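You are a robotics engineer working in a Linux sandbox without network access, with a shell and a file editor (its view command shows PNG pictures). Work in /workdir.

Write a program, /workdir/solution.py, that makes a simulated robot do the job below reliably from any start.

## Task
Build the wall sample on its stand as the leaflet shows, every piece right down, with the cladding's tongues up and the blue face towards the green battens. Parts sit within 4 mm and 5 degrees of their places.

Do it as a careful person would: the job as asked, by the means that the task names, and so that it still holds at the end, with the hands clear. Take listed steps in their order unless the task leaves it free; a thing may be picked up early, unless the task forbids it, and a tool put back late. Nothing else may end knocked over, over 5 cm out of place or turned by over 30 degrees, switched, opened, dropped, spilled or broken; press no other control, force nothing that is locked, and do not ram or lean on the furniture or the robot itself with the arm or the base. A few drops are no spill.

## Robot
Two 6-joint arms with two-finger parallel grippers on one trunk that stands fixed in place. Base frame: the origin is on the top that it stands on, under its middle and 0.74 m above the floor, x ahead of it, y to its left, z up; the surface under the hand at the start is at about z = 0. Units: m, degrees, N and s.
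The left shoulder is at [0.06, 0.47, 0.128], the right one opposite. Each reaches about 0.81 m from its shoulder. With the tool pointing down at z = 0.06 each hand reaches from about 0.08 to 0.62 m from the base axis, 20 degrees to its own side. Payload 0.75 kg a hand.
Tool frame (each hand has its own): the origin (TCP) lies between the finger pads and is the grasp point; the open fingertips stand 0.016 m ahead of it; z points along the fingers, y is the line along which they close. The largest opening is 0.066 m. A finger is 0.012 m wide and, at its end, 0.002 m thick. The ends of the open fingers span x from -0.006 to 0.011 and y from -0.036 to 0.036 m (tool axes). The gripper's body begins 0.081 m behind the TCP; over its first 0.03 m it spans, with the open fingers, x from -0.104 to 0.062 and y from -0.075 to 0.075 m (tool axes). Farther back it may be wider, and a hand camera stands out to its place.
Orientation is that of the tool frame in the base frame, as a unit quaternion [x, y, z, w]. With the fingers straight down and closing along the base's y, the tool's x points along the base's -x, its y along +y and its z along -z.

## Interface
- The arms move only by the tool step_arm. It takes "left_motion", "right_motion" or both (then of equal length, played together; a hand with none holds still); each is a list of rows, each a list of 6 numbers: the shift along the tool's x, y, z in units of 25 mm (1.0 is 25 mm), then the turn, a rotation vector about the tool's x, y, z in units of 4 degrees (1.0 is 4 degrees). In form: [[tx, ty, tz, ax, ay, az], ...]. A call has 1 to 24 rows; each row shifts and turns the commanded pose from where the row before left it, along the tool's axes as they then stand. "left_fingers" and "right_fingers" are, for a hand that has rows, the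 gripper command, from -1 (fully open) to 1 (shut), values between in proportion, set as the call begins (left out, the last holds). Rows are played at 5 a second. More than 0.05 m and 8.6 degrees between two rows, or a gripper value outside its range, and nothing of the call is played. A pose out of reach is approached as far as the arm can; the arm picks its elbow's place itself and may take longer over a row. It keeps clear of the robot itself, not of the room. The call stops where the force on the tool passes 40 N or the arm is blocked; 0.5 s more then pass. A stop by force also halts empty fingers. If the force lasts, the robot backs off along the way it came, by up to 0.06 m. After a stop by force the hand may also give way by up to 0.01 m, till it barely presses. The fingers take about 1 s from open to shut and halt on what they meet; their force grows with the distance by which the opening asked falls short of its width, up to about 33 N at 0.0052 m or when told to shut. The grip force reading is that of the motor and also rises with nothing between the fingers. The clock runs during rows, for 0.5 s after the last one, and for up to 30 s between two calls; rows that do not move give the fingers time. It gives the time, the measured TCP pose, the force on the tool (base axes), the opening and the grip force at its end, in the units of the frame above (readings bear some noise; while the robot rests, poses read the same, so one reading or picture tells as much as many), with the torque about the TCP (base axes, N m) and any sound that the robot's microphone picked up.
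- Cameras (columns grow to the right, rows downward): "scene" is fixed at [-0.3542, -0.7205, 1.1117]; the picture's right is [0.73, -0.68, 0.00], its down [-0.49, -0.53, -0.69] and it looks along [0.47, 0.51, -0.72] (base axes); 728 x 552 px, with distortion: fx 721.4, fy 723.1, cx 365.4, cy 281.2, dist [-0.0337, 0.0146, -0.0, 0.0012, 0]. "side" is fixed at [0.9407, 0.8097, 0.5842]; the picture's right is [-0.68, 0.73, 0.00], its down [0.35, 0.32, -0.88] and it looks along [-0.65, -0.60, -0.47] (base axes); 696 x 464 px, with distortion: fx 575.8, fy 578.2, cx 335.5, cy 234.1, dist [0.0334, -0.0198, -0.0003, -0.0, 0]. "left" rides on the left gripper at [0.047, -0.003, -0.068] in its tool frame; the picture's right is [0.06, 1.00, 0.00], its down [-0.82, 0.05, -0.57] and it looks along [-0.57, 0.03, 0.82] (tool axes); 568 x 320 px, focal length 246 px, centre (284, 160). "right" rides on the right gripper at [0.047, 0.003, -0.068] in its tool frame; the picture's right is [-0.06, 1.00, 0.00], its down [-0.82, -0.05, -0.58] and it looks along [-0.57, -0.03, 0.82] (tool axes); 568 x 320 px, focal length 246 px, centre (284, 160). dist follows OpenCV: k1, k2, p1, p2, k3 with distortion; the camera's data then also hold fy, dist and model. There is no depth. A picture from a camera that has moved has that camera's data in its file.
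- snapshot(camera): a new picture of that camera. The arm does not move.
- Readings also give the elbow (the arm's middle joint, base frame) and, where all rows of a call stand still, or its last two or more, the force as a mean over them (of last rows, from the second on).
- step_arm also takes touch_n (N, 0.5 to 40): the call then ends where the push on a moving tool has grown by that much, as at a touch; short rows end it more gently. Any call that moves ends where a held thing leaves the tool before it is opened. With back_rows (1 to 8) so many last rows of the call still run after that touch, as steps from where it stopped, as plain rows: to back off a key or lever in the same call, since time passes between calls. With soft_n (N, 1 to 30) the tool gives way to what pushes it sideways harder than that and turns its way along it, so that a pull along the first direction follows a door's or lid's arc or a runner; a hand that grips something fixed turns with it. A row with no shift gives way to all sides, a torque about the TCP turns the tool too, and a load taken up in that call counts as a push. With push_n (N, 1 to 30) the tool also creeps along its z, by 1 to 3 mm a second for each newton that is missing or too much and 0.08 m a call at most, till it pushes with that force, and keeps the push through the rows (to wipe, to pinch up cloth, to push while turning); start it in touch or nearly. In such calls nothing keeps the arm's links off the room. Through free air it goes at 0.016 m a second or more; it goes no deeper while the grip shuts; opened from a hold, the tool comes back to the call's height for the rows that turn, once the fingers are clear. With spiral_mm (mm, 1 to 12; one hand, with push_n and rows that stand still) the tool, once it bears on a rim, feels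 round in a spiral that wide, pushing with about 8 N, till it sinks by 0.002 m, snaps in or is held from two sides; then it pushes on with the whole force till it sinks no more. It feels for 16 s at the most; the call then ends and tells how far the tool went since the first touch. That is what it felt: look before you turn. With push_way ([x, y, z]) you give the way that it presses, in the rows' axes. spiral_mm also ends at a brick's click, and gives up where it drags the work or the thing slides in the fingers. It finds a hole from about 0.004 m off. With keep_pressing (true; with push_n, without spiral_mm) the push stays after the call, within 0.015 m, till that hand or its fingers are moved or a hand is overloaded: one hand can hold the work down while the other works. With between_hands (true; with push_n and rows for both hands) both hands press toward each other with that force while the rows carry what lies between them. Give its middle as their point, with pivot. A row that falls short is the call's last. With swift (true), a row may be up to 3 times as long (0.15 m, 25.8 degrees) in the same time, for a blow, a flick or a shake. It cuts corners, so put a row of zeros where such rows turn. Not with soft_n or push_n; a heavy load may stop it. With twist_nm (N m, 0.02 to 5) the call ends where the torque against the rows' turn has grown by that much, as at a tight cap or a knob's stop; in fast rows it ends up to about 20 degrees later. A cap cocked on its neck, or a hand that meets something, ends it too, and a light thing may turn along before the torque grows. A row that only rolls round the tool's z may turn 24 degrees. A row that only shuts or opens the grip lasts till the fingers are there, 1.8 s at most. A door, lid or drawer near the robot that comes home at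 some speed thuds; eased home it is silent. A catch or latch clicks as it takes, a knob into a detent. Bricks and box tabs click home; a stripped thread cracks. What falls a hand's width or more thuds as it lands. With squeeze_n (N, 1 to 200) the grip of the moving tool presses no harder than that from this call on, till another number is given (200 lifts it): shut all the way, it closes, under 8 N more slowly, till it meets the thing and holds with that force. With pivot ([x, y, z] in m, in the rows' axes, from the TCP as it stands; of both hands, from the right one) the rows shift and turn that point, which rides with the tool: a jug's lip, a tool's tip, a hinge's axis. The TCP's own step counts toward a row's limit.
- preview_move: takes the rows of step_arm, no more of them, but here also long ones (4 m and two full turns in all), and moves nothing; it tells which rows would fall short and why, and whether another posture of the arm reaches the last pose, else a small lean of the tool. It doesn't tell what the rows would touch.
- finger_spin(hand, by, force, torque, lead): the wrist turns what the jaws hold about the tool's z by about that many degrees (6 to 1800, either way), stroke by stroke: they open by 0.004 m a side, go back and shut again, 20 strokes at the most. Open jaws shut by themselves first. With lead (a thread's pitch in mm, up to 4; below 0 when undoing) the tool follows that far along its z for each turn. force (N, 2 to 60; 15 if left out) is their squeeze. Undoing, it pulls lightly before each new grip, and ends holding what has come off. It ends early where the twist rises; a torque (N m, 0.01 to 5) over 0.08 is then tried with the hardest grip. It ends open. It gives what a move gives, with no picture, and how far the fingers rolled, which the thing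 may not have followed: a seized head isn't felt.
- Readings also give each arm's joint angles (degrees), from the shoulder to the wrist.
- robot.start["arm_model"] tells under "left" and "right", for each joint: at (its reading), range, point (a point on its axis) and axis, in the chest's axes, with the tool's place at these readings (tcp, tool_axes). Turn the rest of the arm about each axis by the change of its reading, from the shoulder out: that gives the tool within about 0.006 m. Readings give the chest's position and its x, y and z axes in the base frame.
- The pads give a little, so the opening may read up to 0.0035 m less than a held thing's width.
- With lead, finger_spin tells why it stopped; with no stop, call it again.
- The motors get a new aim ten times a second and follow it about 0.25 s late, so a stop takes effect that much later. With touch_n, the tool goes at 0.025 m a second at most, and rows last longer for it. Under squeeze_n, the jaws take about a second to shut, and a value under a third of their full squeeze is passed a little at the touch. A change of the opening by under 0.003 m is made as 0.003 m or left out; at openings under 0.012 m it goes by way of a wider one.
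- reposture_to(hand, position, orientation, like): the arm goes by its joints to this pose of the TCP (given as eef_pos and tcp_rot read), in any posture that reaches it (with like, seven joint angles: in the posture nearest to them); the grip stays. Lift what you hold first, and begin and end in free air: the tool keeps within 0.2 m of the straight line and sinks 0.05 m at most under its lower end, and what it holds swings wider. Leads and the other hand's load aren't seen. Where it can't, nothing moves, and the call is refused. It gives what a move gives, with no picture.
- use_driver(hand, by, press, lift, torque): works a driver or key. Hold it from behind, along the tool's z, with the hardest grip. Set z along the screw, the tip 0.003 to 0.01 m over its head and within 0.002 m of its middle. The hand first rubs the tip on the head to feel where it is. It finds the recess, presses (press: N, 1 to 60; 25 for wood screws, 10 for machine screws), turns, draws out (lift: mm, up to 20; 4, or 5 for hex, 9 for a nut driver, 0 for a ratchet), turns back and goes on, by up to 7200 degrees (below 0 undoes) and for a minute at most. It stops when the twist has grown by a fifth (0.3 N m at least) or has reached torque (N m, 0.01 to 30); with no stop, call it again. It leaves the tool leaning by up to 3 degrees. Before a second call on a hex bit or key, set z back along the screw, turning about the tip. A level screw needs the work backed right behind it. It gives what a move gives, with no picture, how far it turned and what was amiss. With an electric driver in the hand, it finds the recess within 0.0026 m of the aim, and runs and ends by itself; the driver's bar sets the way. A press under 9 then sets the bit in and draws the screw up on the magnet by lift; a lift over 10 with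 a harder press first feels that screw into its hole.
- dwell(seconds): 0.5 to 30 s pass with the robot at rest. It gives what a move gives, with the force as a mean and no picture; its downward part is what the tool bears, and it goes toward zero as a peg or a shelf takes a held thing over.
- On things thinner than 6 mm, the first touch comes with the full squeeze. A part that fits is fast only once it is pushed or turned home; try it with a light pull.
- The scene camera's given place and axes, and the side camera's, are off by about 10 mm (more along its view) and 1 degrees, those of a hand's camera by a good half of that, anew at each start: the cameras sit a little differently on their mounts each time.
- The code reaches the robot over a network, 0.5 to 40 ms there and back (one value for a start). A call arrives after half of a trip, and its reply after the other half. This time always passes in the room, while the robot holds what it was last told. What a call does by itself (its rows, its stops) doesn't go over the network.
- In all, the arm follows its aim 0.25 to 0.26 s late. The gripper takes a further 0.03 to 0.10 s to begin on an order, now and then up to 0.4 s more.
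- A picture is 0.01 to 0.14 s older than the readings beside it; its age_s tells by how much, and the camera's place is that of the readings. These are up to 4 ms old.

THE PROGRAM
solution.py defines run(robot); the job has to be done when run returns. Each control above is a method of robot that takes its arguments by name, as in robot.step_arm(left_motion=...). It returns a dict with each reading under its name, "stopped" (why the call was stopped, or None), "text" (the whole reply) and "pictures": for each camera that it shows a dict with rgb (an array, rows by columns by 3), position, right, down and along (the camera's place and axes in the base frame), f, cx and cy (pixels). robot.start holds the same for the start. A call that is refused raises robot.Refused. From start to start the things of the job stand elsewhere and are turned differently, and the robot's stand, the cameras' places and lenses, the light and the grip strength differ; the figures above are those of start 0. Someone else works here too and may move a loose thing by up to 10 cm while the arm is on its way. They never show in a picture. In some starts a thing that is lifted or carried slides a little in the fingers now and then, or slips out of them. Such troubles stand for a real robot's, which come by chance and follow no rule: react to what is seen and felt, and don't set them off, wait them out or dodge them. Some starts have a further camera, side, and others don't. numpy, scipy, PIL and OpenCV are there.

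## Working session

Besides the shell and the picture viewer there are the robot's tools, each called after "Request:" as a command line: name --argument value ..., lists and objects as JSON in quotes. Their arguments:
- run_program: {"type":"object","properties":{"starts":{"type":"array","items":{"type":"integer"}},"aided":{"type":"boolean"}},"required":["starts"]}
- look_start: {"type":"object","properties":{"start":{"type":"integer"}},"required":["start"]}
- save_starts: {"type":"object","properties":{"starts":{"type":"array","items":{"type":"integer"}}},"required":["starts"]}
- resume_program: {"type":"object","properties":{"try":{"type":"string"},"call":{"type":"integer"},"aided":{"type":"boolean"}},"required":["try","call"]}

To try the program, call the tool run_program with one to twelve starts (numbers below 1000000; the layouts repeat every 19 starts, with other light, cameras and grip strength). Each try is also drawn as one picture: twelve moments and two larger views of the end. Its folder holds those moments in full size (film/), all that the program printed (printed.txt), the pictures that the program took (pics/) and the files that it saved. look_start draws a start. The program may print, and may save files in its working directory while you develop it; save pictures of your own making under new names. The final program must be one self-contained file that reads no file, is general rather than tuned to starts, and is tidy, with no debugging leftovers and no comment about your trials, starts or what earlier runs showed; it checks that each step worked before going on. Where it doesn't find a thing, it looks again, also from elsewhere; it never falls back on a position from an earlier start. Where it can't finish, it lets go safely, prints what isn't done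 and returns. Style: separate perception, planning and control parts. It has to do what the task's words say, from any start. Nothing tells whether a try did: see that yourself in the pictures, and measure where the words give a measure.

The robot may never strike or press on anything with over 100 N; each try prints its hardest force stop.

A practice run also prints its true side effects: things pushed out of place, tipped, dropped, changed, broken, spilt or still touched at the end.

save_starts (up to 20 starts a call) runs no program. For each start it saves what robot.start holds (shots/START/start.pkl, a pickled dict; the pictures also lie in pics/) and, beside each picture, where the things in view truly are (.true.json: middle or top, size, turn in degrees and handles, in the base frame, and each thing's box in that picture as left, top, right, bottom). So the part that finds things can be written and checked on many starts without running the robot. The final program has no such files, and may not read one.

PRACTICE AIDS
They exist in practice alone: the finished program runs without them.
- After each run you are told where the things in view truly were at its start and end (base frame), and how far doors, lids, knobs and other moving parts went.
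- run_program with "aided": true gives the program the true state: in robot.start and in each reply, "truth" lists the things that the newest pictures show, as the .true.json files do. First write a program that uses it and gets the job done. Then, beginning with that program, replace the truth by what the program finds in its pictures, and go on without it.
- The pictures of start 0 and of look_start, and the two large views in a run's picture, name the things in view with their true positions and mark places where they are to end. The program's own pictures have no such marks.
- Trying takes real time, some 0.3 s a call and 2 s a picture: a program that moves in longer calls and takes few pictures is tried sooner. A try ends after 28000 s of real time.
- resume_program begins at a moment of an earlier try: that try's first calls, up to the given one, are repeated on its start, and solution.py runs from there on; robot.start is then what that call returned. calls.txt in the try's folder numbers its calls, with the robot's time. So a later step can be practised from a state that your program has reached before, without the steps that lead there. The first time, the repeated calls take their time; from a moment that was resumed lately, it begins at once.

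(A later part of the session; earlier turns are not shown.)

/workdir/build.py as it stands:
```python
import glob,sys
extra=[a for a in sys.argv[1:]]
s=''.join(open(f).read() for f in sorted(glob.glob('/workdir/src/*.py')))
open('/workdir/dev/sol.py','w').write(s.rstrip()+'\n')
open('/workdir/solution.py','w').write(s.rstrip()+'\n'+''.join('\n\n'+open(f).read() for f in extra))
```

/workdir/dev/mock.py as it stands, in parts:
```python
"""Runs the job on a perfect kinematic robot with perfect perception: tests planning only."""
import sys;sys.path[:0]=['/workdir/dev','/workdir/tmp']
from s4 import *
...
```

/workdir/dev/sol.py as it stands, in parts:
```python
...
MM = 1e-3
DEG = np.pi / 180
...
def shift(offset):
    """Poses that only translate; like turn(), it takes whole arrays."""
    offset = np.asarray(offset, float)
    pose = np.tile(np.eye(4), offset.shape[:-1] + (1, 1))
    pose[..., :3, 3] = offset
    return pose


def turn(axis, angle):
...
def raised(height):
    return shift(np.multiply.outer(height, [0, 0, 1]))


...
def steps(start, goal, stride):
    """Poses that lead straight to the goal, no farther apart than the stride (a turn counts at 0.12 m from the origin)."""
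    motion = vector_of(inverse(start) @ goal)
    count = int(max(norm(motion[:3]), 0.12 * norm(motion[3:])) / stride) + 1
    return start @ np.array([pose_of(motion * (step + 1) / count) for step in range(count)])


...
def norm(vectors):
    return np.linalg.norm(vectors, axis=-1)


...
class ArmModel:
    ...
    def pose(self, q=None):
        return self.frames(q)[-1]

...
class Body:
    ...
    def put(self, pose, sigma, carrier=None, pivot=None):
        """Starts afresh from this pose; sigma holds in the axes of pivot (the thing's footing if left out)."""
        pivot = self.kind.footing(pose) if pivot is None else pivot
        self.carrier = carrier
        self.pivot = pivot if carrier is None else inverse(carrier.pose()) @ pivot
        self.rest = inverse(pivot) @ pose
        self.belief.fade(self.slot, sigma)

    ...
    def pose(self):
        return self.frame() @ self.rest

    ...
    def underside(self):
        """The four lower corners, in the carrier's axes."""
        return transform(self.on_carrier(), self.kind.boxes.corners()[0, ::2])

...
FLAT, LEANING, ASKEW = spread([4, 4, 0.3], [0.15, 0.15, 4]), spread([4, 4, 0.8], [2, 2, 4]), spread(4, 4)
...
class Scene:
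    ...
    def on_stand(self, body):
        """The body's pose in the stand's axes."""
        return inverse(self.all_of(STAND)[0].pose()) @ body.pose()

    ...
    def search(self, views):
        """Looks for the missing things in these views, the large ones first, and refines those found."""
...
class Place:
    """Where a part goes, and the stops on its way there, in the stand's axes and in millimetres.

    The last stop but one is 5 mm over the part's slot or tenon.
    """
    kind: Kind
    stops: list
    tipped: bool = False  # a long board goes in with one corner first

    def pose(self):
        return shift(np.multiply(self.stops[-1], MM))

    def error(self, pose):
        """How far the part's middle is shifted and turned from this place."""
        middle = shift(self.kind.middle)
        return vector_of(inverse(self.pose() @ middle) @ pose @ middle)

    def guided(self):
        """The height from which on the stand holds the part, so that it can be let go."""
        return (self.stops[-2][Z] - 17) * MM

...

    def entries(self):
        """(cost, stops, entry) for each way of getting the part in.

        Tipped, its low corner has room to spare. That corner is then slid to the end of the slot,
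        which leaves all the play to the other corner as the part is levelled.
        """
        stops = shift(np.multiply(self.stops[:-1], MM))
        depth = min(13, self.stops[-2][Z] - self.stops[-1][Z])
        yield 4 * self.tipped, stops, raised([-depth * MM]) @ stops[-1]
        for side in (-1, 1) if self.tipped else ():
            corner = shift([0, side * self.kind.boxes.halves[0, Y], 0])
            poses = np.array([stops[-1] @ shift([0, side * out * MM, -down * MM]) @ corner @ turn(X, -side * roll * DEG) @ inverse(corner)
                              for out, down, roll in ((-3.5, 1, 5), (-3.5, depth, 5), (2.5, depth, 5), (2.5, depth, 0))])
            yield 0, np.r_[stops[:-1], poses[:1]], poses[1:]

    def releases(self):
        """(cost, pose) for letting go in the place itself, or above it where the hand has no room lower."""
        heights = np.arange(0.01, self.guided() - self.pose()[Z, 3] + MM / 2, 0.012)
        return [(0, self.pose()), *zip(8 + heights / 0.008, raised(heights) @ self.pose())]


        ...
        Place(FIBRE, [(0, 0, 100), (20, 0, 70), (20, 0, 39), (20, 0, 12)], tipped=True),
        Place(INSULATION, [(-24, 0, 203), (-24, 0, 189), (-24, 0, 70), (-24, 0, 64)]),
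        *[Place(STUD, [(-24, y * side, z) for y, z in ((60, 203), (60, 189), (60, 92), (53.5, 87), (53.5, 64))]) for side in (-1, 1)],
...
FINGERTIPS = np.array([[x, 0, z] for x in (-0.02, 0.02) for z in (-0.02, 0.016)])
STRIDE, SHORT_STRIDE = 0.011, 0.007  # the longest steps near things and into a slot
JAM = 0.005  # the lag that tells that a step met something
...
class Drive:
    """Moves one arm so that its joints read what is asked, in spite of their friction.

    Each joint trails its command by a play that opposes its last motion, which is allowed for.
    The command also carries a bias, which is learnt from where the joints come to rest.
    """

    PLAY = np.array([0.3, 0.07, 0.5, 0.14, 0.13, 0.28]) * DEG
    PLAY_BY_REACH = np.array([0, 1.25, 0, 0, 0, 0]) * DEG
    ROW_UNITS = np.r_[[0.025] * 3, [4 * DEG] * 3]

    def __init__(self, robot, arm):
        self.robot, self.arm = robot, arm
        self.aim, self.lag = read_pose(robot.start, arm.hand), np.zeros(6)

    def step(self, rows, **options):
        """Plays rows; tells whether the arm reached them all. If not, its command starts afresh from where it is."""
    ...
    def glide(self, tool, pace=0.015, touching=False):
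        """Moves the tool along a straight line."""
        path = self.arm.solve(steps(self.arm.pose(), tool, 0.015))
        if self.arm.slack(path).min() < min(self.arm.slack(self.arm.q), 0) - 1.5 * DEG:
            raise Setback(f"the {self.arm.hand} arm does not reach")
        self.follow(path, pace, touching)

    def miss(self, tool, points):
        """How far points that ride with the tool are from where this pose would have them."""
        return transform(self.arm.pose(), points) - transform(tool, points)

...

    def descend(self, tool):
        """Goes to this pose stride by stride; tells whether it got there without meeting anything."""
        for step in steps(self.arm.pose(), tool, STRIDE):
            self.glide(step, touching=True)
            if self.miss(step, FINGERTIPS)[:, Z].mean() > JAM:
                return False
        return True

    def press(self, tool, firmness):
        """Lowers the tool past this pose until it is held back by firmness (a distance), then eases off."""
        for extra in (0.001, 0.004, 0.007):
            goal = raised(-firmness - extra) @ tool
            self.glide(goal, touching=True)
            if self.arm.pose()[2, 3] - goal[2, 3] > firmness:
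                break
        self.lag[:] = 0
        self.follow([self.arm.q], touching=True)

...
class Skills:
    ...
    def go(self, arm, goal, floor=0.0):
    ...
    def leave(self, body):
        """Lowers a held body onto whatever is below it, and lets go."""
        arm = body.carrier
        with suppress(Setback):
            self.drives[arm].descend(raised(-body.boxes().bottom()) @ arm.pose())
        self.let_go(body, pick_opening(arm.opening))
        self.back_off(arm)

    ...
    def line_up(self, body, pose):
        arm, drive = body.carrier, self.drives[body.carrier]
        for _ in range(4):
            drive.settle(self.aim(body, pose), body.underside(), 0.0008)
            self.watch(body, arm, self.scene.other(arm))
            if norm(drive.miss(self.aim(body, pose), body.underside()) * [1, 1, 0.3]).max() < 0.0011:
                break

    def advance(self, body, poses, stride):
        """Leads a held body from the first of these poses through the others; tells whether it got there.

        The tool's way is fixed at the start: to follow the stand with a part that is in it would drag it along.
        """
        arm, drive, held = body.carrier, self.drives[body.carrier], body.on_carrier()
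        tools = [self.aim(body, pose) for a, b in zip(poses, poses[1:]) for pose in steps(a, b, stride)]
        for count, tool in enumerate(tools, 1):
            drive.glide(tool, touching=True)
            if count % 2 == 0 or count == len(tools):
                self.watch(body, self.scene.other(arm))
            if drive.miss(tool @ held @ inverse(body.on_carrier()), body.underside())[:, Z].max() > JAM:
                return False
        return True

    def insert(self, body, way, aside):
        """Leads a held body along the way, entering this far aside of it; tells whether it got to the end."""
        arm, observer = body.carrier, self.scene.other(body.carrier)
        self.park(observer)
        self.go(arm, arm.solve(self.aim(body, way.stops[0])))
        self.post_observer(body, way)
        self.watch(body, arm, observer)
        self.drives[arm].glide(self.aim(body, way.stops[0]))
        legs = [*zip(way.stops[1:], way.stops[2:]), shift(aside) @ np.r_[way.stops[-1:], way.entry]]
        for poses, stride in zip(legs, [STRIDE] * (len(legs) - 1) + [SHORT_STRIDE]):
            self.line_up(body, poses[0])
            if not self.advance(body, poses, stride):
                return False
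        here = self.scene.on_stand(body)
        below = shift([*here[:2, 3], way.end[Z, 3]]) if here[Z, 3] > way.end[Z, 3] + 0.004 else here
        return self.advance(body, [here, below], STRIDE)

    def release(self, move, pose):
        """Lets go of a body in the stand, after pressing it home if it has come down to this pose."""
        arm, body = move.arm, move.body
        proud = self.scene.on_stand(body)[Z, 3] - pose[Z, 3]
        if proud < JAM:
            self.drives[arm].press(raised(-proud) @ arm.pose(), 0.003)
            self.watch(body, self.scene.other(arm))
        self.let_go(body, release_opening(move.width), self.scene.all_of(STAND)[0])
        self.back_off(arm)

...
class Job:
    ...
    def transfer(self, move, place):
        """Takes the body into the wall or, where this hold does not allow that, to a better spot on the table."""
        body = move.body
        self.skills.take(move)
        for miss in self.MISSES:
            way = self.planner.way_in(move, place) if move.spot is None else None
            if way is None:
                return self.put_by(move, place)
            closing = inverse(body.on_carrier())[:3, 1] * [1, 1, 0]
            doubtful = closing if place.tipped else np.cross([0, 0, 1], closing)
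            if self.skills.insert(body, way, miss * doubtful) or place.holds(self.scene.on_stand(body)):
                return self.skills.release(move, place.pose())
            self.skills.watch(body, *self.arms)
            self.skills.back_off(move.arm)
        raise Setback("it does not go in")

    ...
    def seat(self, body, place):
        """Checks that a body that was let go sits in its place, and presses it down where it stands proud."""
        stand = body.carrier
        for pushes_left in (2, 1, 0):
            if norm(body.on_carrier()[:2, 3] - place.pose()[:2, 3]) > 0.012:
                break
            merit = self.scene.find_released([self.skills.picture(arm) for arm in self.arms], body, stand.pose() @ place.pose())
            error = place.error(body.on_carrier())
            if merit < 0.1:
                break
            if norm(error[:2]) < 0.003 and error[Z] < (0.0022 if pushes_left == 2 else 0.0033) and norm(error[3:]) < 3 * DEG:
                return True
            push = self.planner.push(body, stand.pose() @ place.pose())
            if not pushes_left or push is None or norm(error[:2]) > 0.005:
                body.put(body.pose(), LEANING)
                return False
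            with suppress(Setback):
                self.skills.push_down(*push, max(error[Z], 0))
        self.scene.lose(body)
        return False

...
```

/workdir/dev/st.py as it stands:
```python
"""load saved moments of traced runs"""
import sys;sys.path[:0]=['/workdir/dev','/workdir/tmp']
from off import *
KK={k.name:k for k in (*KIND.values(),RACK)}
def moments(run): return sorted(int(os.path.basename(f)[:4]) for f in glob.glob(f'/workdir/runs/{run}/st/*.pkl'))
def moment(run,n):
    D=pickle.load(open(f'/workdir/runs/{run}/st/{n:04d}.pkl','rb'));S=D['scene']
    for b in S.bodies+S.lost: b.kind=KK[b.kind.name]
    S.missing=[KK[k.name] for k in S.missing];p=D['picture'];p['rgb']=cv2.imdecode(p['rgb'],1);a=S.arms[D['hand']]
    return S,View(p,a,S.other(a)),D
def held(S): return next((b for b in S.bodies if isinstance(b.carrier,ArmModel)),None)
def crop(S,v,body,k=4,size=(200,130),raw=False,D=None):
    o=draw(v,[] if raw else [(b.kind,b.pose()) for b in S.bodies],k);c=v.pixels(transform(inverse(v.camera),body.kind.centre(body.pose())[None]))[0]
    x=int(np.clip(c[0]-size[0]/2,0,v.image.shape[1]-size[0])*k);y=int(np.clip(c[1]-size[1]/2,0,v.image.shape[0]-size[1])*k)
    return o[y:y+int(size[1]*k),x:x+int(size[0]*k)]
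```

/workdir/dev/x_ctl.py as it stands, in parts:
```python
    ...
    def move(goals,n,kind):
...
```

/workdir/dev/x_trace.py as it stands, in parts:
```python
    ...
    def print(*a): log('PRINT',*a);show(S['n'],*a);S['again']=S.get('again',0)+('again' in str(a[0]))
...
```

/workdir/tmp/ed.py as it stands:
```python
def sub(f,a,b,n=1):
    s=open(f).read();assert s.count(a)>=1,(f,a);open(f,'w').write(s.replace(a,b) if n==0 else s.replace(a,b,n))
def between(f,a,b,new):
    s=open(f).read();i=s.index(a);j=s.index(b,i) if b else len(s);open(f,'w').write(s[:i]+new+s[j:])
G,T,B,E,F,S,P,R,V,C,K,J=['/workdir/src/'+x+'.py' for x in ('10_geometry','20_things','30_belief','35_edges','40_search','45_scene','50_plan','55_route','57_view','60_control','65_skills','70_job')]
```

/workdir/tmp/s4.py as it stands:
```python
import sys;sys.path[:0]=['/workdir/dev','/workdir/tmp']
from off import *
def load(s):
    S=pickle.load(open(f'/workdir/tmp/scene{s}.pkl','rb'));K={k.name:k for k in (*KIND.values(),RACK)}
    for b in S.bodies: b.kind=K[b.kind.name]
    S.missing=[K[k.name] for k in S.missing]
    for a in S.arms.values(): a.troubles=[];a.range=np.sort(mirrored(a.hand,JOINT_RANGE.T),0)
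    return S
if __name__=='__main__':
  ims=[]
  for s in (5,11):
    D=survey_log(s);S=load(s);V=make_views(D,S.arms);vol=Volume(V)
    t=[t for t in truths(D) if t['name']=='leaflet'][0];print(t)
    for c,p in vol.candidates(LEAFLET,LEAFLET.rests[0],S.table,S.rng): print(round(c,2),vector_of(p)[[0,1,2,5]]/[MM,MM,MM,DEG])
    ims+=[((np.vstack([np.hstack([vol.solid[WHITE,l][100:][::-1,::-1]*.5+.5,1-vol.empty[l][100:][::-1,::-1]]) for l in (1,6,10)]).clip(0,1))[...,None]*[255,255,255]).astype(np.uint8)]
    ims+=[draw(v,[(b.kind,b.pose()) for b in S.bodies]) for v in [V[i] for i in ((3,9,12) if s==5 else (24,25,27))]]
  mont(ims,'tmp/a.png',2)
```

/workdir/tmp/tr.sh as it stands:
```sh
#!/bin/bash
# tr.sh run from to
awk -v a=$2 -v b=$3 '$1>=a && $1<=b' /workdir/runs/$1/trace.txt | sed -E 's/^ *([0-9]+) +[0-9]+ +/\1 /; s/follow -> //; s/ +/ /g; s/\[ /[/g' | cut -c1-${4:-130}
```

```bash
cd /workdir; tmp/tr.sh 019_start47 715 760 150 | grep -v "see . stand" | grep -A30 "advance insula \[-24. 0. 70" | head -40; cat > tmp/tru.py <<'E'
import sys;sys.path[:0]=['/workdir/dev']
from st import *
np.set_printoptions(suppress=True,precision=1,linewidth=200)
run=sys.argv[1];name=sys.argv[2];last=None;st=None
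for m in moments(run):
    if m<int(sys.argv[3]): continue
    T=pickle.load(open(f'/workdir/runs/{run}/st/{m:04d}.pkl','rb'))['truth']
    st=next((t for t in T if t['name']=='sample stand'),st)
    for t in T:
        if name in t['name'] and st:
            p=(np.array(t['centre'])-[*st['centre'][:2],0])@turn(Z,st['yaw']*DEG)[:3,:3]/MM;k=(*p.round(1),(t['yaw']-st['yaw']+90)%180-90,t['tilt'])
            if k!=last and abs(p[0])<100 and abs(p[1])<100: print(m,*k,end=' | ');last=k
E
python3 tmp/tru.py 019_start47 insul 735
```

```text
745 advance insula [-24. 0. 70.]->[-24. 0. 64.] roll0
746 lT n1 e[0.4 -0.1 1.5] dq[1 -1 0 -2 -1 5] F[1 -1 4]
747 advance -> ok at [-23.3 0.6 65.5 0.1 -0.3 -0.2] err[-1.6 -1. 0.2] yaw-0.2 tilt 0.3/0
747 advance insula [-23.3 0.6 65.5]->[-23.3 0.6 65.5] roll0
748 lT n1 e[-0.2 0.1 -0.4] dq[-1 1 -1 2 1 -2] F[-1 2 1]
749 advance -> ok at [-23.8 0.4 65. 0.1 -0.1 -0.2] err[-1.7 -0.2 -0.2] yaw-0.2 tilt 0.2/0
749 release 
749 press 
750 lT n1 e[0.8 -0.6 3.5] dq[1 -2 -3 0 1 0] F[0 -1 7]
751 lT n1 e[-0.1 -0.2 0.1] dq[0 0 0 -2 0 2] F[1 -2 -2] q[-63 6 100 -11 47 25]
752 let_go 
753 fingers -> 66.0 reads 66.0 force 0.0
753 back_off 
754 lT n1 e[-1. -0.3 0. ] dq[-1 -1 3 0 -4 3] F[0 -1 -5]
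755 l n4 e[-0.7 0.1 0.8] dq[0 -2 1 -3 -1 4] F[-1 -1 -6]
755 seat insulation block
757 find_released 
757 see l insula n55 q 0.83 d [-0.1 0.1 0.5 -0. -0.2 -0. ] err[-1.9 -1. -0.9] yaw-0.2 tilt 0.6/0
757 find_released -> merit 0.63 off [1.4 0.4 -0.6 0.2 0.6 -0.2] err[-1.9 -1. -0.9] yaw-0.2 tilt 0.6/0
757 seat -> True
757 next_move -> stud left w16 lean45 cost6 at[491.9 44.6 142.6] grasp[0. 0. 142.] 
757 take 
759 r n1 e[-3. -5. -2.9] dq[-44 -2 8 19 0 -37] F[4 0 6] q[-24 -35 96 2 115 -4]
760 fingers -> 32.0 reads 32.0 force 0.1
736 -21.1 1.3 131.0 0.0 0 | 741 -21.2 0.3 132.0 0.0 1 | 744 -22.2 0.5 130.0 0.0 1 | 747 -22.0 1.5 125.0 0.0 0 | 749 -22.2 0.5 125.0 0.0 0 | 752 -21.1 1.3 124.0 0.0 0 | 756 -20.1 1.2 124.0 0.0 0 | 936 -20.2 0.2 124.0 0.0 0 | 
```

```bash
cd /workdir; for r in 19 20 33 36 42; do echo $r; grep "insula" runs/019_start$r/trace.txt | grep "advance -> \|see" | tail -4 | sed -E 's/ +/ /g' | cut -c1-120; grep -A4 "seat insul" runs/019_start$r/trace.txt | grep "find_released ->" | sed -E 's/ +/ /g'; python3 tmp/tru.py 019_start$r insul 600 | tail -c 150; echo; done
```

```text
19
 844 2193 see r insula n41 q 0.64/0.61 d [-0.1 0.2 0.1 0.1 0. -0. ] err[-0.5 -0.1 0.5] yaw-1.0 tilt 0.4/0
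 847 2198 see r insula n41 q 0.64/0.61 d [ 0.1 0.2 0.2 0.1 -0. -0. ] err[-0.5 0.1 0.9] yaw-1.1 tilt 0.7/0
 852 2204 see l insula n100 q 0.68 d [-0.1 -0. -0.2 0. -0. 0.2] err[-0.7 0.7 0.4] yaw-0.7 tilt 0.1/0
 852 2204 see r insula n59 q 0.59 d [ 0.2 -0. 0.1 -0. 0. -0.2] err[-0.5 0.8 0.5] yaw-0.9 tilt 0.1/0
 4 | 833 -24.0 -1.5 128.0 1.0 0 | 839 -23.2 0.6 129.0 1.0 1 | 842 -23.2 0.6 124.0 1.0 0 | 1004 -23.1 -0.4 124.0 0.0 0 | 1011 -24.0 -1.5 124.0 0.0 0 | 
20
 942 2476 see l insula n23 q 0.76/0.76 d [ 0.1 -0.1 0.1 0. -0. -0. ] err[-0.8 0.8 -0.1] yaw0.2 tilt 0.2/0
 945 2481 see l insula n22 q 0.75/0.76 d [-0.8 -0.2 -0. -0. 0.2 0. ] err[-0.7 0.5 -0.1] yaw0.2 tilt 0.4/0
 950 2486 see l insula n30 q 0.75 d [-0.1 0.1 -0.3 0. -0. -0.1] err[-1. 0.9 -0.2] yaw-0.4 tilt 0.1/0
 950 2486 see r insula n74 q 0.71 d [ 0.4 0.1 0.5 -0. -0.1 0.2] err[-1.1 0.9 -0.2] yaw-0.2 tilt 0.1/0
 940 -23.0 -0.2 124.0 0.0 0 | 945 -22.0 -0.2 124.0 0.0 0 | 1009 -22.1 0.8 124.0 -1.0 0 | 1018 -22.1 1.8 124.0 -1.0 0 | 1132 -23.0 -0.2 124.0 -1.0 0 | 
33
 851 2108 see r insula n38 q 0.69/0.69 d [ 0.1 0.1 -0.1 -0.1 -0. 0.1] err[0. 0.2 0.5] yaw-1.0 tilt 0.2/1
 854 2112 see r insula n38 q 0.70/0.69 d [-0.1 0.1 -0.2 0. 0. 0. ] err[0.1 0.2 0.5] yaw-0.9 tilt 0.3/1
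 859 2118 see l insula n96 q 0.64 d [-0.1 -0. 0.1 0. 0. 0.1] err[0.1 0.1 0.5] yaw0.4 tilt 0.7/0
 859 2118 see r insula n56 q 0.67 d [ 0.2 -0. -0.1 -0. -0. -0.1] err[0.2 0.1 0.5] yaw0.3 tilt 0.7/0
0 1 | 846 -25.1 0.3 128.0 1.0 1 | 849 -24.0 -0.7 124.0 1.0 1 | 858 -25.0 -0.7 124.0 0.0 0 | 916 -25.1 0.3 124.0 0.0 0 | 1024 -25.0 -0.7 124.0 0.0 0 | 
36
 744 1989 see r insula n40 q 0.66/0.67 d [ 0. -0.1 0. -0. 0. 0. ] err[0.8 0.1 0.8] yaw-0.1 tilt 0.4/0
 747 1997 see r insula n40 q 0.66/0.68 d [-0. -0.2 0.1 -0. 0. 0. ] err[0.7 0.5 1.1] yaw-0.1 tilt 0.4/1
 752 2004 see l insula n105 q 0.68 d [ 0. -0. 0.4 -0. -0. -0.1] err[ 0. -0.3 0.3] yaw-0.1 tilt 0.5/0
 752 2004 see r insula n51 q 0.61 d [ 0.1 -0.1 -0.4 -0. -0. 0. ] err[ 0.1 -0.3 -0.1] yaw-0.0 tilt 0.5/0
 1 | 751 -23.8 0.3 124.0 -1.0 0 | 817 -23.8 0.3 124.0 0.0 0 | 911 -24.2 -0.6 124.0 1.0 0 | 917 -23.2 -1.0 124.0 1.0 0 | 1057 -23.2 -1.0 124.0 0.0 0 | 
42
 694 1900 see l insula n20 q 0.58/0.58 d [-0.4 0.1 -0.2 0. 0.1 -0. ] err[-1.1 -0.6 -0.4] yaw0.8 tilt 0.8/1
 697 1905 see l insula n20 q 0.60/0.60 d [-0.4 -0.1 0.1 -0. 0.1 0. ] err[-1.1 -0.4 -0.2] yaw0.7 tilt 1.3/1
 702 1911 see l insula n32 q 0.78 d [-0. 0.1 -0. -0. 0.1 0.1] err[-0.8 -0. -0.3] yaw0.4 tilt 0.2/0
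 702 1911 see r insula n100 q 0.58 d [ 0.1 -0.1 0.3 0. -0.1 -0.1] err[-0.9 -0.1 -0.3] yaw0.3 tilt 0.3/0
0 0 | 692 -21.8 0.4 124.0 -1.0 0 | 694 -21.8 0.4 124.0 -1.0 1 | 701 -22.8 0.1 124.0 -1.0 0 | 780 -23.1 1.1 124.0 0.0 0 | 857 -22.5 -0.9 124.0 0.0 0 | 
```

```bash
cd /workdir; python3 - <<'E'
import re,glob,numpy as np
np.set_printoptions(suppress=True,precision=1,linewidth=200)
D={}
for f in glob.glob('runs/01[89]_*/trace.txt'):
    for l in open(f):
        w=l.split()
        if len(w)>3 and w[2]=='seat' and w[3]!='->': k=w[3]
        m=re.search(r'find_released -> merit ([\d.]+) off \[(.*?)\]',l)
        if m: D.setdefault(k,[]).append([float(m[1])*10,*map(float,m[2].split())])
for k,v in D.items():
    v=np.array(v);ok=np.abs(v[:,3])<2.2;a=v[ok];print(k,len(v),ok.sum(),'mean',a.mean(0),'sd',a.std(0),'maxlat',np.sort(np.hypot(a[:,1],a[:,2]))[-3:],'minmerit',np.sort(a[:,0])[:3],'z',np.sort(v[:,3])[-4:])
E
tmp/tr.sh 019_start20 395 415 140 | grep -v "see . stand"
```

```text
plasterboard 18 18 mean [ 6.6 -0.3 -0.1  0.7  0.  -0.  -0. ] sd [0.5 0.4 0.4 0.3 0.2 0.2 0.2] maxlat [0.7 1.1 1.4] minmerit [5.7 5.9 6. ] z [0.9 1.2 1.2 1.2]
strand 18 18 mean [ 4.5  0.  -0.   0.7 -0.  -0.   0. ] sd [0.5 0.4 0.4 0.3 0.1 0.2 0.1] maxlat [0.7 0.7 1.4] minmerit [3.6 3.8 4. ] z [1.1 1.1 1.1 1.3]
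cladding 55 51 mean [ 4.6  0.  -0.1  0.6 -0.  -0.1 -0. ] sd [0.5 0.4 0.5 0.6 0.3 0.5 0.1] maxlat [1.1 1.3 2.4] minmerit [3.1 3.7 3.7] z [ 2.2 24.6 31.5 40.4]
batten 32 32 mean [ 5.8 -0.1 -0.  -0.1  0.  -0.1  0. ] sd [0.7 0.5 0.5 0.7 0.2 0.2 0.3] maxlat [1.3 1.5 1.8] minmerit [4.8 4.8 4.9] z [0.6 0.6 1.  1.8]
fibre 14 14 mean [ 5.4  0.3  0.1  0.6  0.1 -0.2 -0. ] sd [0.4 0.7 0.6 0.4 0.2 0.3 0.2] maxlat [1.1 1.6 1.9] minmerit [4.8 5.  5. ] z [1.1 1.1 1.2 1.2]
insulation 31 20 mean [ 6.   1.2  0.4 -0.4  0.3 -0.1  0.5] sd [0.8 1.5 1.9 1.1 0.6 0.7 1.8] maxlat [3.9 4.1 4.2] minmerit [4.4 4.5 4.6] z [1.  1.2 2.6 4.3]
stud 28 28 mean [ 6.   0.2  0.2  0.2  0.2 -0.1 -0.1] sd [0.8 0.7 0.8 0.5 0.4 0.3 0.3] maxlat [2.5 2.7 2.8] minmerit [3.5 5.  5.1] z [0.8 0.8 0.9 1.1]
top 14 14 mean [ 6.4 -0.1 -0.1  0.4  0.  -0.1 -0. ] sd [0.5 0.6 0.5 0.6 0.2 0.3 0.2] maxlat [1.2 1.3 1.4] minmerit [5.5 5.7 5.9] z [0.7 1.3 1.5 1.7]
395 rT n1 e[0.1 0.7 -0.2] dq[1 1 0 0 -2 1] F[0 2 5]
396 rT n1 e[0.6 0.1 0.4] dq[-2 -1 0 1 -1 -1] F[-1 1 4]
397 rT n1 e[0.8 0.4 0.7] dq[-1 -2 1 0 -2 -1] F[1 1 4]
398 see r claddi n267 q 0.59/0.59 d [0.3 -0. 0.1 -0. -0. 0. ] err[-1. -1.6 -0.8] yaw0.4 tilt 0.5/0
399 fingers -> 0.0 reads 18.1 force 30.3
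399 grip -> slid [-0.2 -0. -0.1 -0. -0. 0. ]
399 back_off 
400 rT n1 e[1. 1.4 0.4] dq[1 2 -3 -3 0 3] F[1 0 -7]
401 r n3 e[-0.6 1.2 0.5] dq[2 0 -2 0 0 1] F[-1 1 -6]
402 see r claddi n209 q 0.60/0.61 d [-0.4 0.1 -0.1 0.2 -0.1 -0.2] err[-0.6 -0.9 -0.4] yaw0.3 tilt 0.5/0
402 insert 
403 l n1 e[0.4 1. -0.2] dq[4 2 -1 -1 1 2] F[-4 1 -7] q[20 -35 95 0 115 0]
404 r n1 e[0.4 -0.3 -0.7] dq[0 -2 3 -2 -3 1] F[1 0 -6] q[71 -22 112 -3 95 -101]
405 r n1 e[1.2 1.5 -5.2] dq[0 34 -54 -1 32 2] F[-6 -14 -5] q[71 46 21 0 113 -106]
405 post_observer 
406 fingers -> 66.0 reads 65.5 force 0.0
409 l n1 e[0.5 0.5 -6.7] dq[-4 8 0 11 6 -4] F[0 0 5] q[-56 -23 110 -7 63 70]
411 see r claddi n216 q 0.56/0.62 d [0.5 -4.2 -1.8 -3.5 -0.2 0.4] err[-1.2 -1. 0.1] yaw0.1 tilt 3.4/3
411 see l claddi n91 q 0.61/0.62 d [0.3 1.8 0.2 -0.2 -0.5 0.1] err[-1.2 0.9 0.1] yaw0.2 tilt 3.5/3
411 insert raised Setback('the right arm does not reach')
411 PRINT Trying the cladding board again: the right arm does not reach.
411 recover 
411 back_off 
411 set_down 
413 l n1 e[-0.2 1.7 -3.6] dq[28 -2 9 -18 -5 17] F[1 -2 -5] q[23 -35 96 -2 115 2]
414 r n1 e[-0.2 1. -3.9] dq[0 -2 12 1 -9 -3] F[8 20 6] q[67 40 29 1 112 -110]
415 r n1 e[-0.9 -3.4 -1.6] dq[-12 -7 12 13 -7 -13] F[9 5 3] q[25 2 85 6 105 -138]
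```

```bash
cd /workdir; cat > tmp/e4.py <<'E'
import sys;sys.path[:0]=['/workdir/tmp']
from ed import *
sub(C,'''    PLAY = np.array([0.3, 0.07, 0.5, 0.14, 0.13, 0.28]) * DEG
    PLAY_BY_REACH = np.array([0, 1.25, 0, 0, 0, 0]) * DEG''','''    PLAY = np.array([0.28, -0.08, 0.43, 0.14, 0.11, 0.28]) * DEG
    PLAY_BY_REACH = np.array([0, 1.68, 0, 0, 0, 0]) * DEG''')
between(C,'    def descend(','    def press(','''    def stride(self, tool, points):
        """One step near things, with a second try for joints that stick; tells whether the points got down."""
        for extra in (0, 0.004):
            self.glide(raised(-extra) @ tool, touching=True)
            if self.miss(tool, points)[:, Z].max() < JAM:
                return True
        return False

    def descend(self, tool):
        """Goes to this pose stride by stride; tells whether it got there without meeting anything."""
        return all(self.stride(step, FINGERTIPS) for step in steps(self.arm.pose(), tool, STRIDE))

''')
sub(K,'''            drive.glide(tool, touching=True)
            if count % 2 == 0 or count == len(tools):
''','''            if not drive.stride(tool, body.underside()) or count % 2 == 0 or count == len(tools):
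''')
between(K,'        legs = [*zip(way.stops','    def release(','''        for a, b in zip(way.stops[1:], way.stops[2:]):
            self.line_up(body, a)
            if not self.advance(body, [a, b], STRIDE):
                return False
        self.line_up(body, shift(aside) @ way.stops[-1])
        if not len(way.entry):
            return True
        if not self.advance(body, shift(aside) @ np.r_[way.stops[-1:], way.entry], SHORT_STRIDE):
            return False
        here = self.scene.on_stand(body)
        return self.advance(body, [here, shift([*here[:2, 3], way.end[Z, 3]])], STRIDE)

''')
sub(K,'''    def release(self, move, pose):
        """Lets go of a body in the stand, after pressing it home if it has come down to this pose."""
        arm, body = move.arm, move.body
        proud = self.scene.on_stand(body)[Z, 3] - pose[Z, 3]
        if proud < JAM:''','''    def release(self, move, place):
        """Lets go of a body in the stand, after pressing it home if it has come that far down its slot."""
        arm, body = move.arm, move.body
        proud = place.error(self.scene.on_stand(body))[Z]
        if place.is_guided() and proud < JAM:''')
sub(J,"self.skills.release(move, place.pose())","self.skills.release(move, place)")
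between(P,'    def guided(self)','    def entries','''    def free_drop(self):
        """The height over its place from which on the stand holds the part, so that it can be let go."""
        return (self.stops[-2][Z] - 17 - self.stops[-1][Z]) * MM

    def is_guided(self):
        return self.free_drop() > 0

    def holds(self, pose):
        offset = (pose - self.pose())[:3, 3]
        return norm(offset[:2]) < 0.004 and offset[Z] < self.free_drop()

''')
sub(P,'''        depth = min(13, self.stops[-2][Z] - self.stops[-1][Z])
        yield 4 * self.tipped, stops, raised([-depth * MM]) @ stops[-1]
''','''        depth, beyond = 13, 2 + 20 * self.kind.height
        yield 4 * self.tipped, stops, raised([-depth * MM] * self.is_guided()) @ stops[-1]
''')
sub(P,"(2.5, depth, 5), (2.5, depth, 0))","(beyond, depth, 5), (beyond, depth, 0))")
sub(P,"self.guided() - self.pose()[Z, 3] + MM / 2","self.free_drop() + MM / 2")
sub(P,"    The last stop but one is 5 mm over the part's slot or tenon.\n","    The last stop but one is 5 mm over the part's slot or tenon; a part that has neither is let go there.\n")
sub(P,"(-24, 0, 70), (-24, 0, 64)","(-24, 0, 66.5), (-24, 0, 64)")
sub(P,"    def is_guided(self):\n        return self.free_drop() > 0","    def is_guided(self):\n        return bool(self.free_drop() > 0)")
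between(J,"            if norm(error[:2]) < 0.003 and","            with suppress(Setback):\n                self.skills.push_down","""            down = error[Z] < (0.0022 if pushes_left == 2 else 0.0033)
            if down and norm(error[:2]) < (0.003 if place.is_guided() else 0.0023) and norm(error[3:]) < 3 * DEG:
                return True
            push = self.planner.push(body, stand.pose() @ place.pose())
            if not pushes_left or push is None or norm(error[:2]) > 0.005 or down and not place.is_guided():
                body.put(body.pose(), LEANING)
                return False
""")
E
python3 tmp/e4.py; python3 build.py dev/x_trace.py; timeout 570 python3 dev/mock.py 2 8
```

```text
2: (gap 60/8/10) pl.L12@0=9 [1.0+12] st.L15@10=1 [1.0+12] cl.L19@21=4 [1.1+34] cl.R19@7=8 cl.L19@14=2 [1.0+74] cl.R19@7=8 cl.L19@7=2 [0.9+114] ba.L38@0=1 [1.2|12] ba.L38@0=2 [0.9|12] fi.L22@7=1 [0.9-12] in.R60@0=9 in.L60@21=3 [0.9|64] st.L16@21=2 [1.2|64] st.R30@45=6 [1.5|64] to.R58@7=14~[0. 8.] to.L58@14=3 [1.2|184] calls 494 rows 3290 pics 258 95s
8: pl.L12@0=15 pl.L12@21=4 [1.0+12] st.L15@21=5 [0.8-12] cl.L19@30=12 cl.L19@14=3 [1.0-34] cl.R19@21=14 (gap 30/6/6) cl.L19@0=3 [0.9+74] cl.R19@0=54 cl.R19@21=15 cl.L19@7=3 [0.9+114] ba.L38@30=3 [0.9|12] ba.L38@135=13 ba.L38@7=2 [0.8|12] fi.L22@14=4 [1.0+12] in.R60@21=4 [1.3|64] st.R16@45=5 [1.1|64] st.R16@30=5 [1.0|64] to.R58@21=11~[0. 8.] [0.9|184] calls 542 rows 3600 pics 270 111s
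```

```bash
cd /workdir && ls && wc -l src/*.py
```

```text
build.py
dev
pics
runs
shots
solution.py
src
start0
tmp
   257 src/10_geometry.py
   161 src/20_things.py
   144 src/30_belief.py
   211 src/35_edges.py
   117 src/40_search.py
   230 src/45_scene.py
   299 src/50_plan.py
   115 src/55_route.py
    60 src/57_view.py
   117 src/60_control.py
   234 src/65_skills.py
   173 src/70_job.py
  2118 total
```

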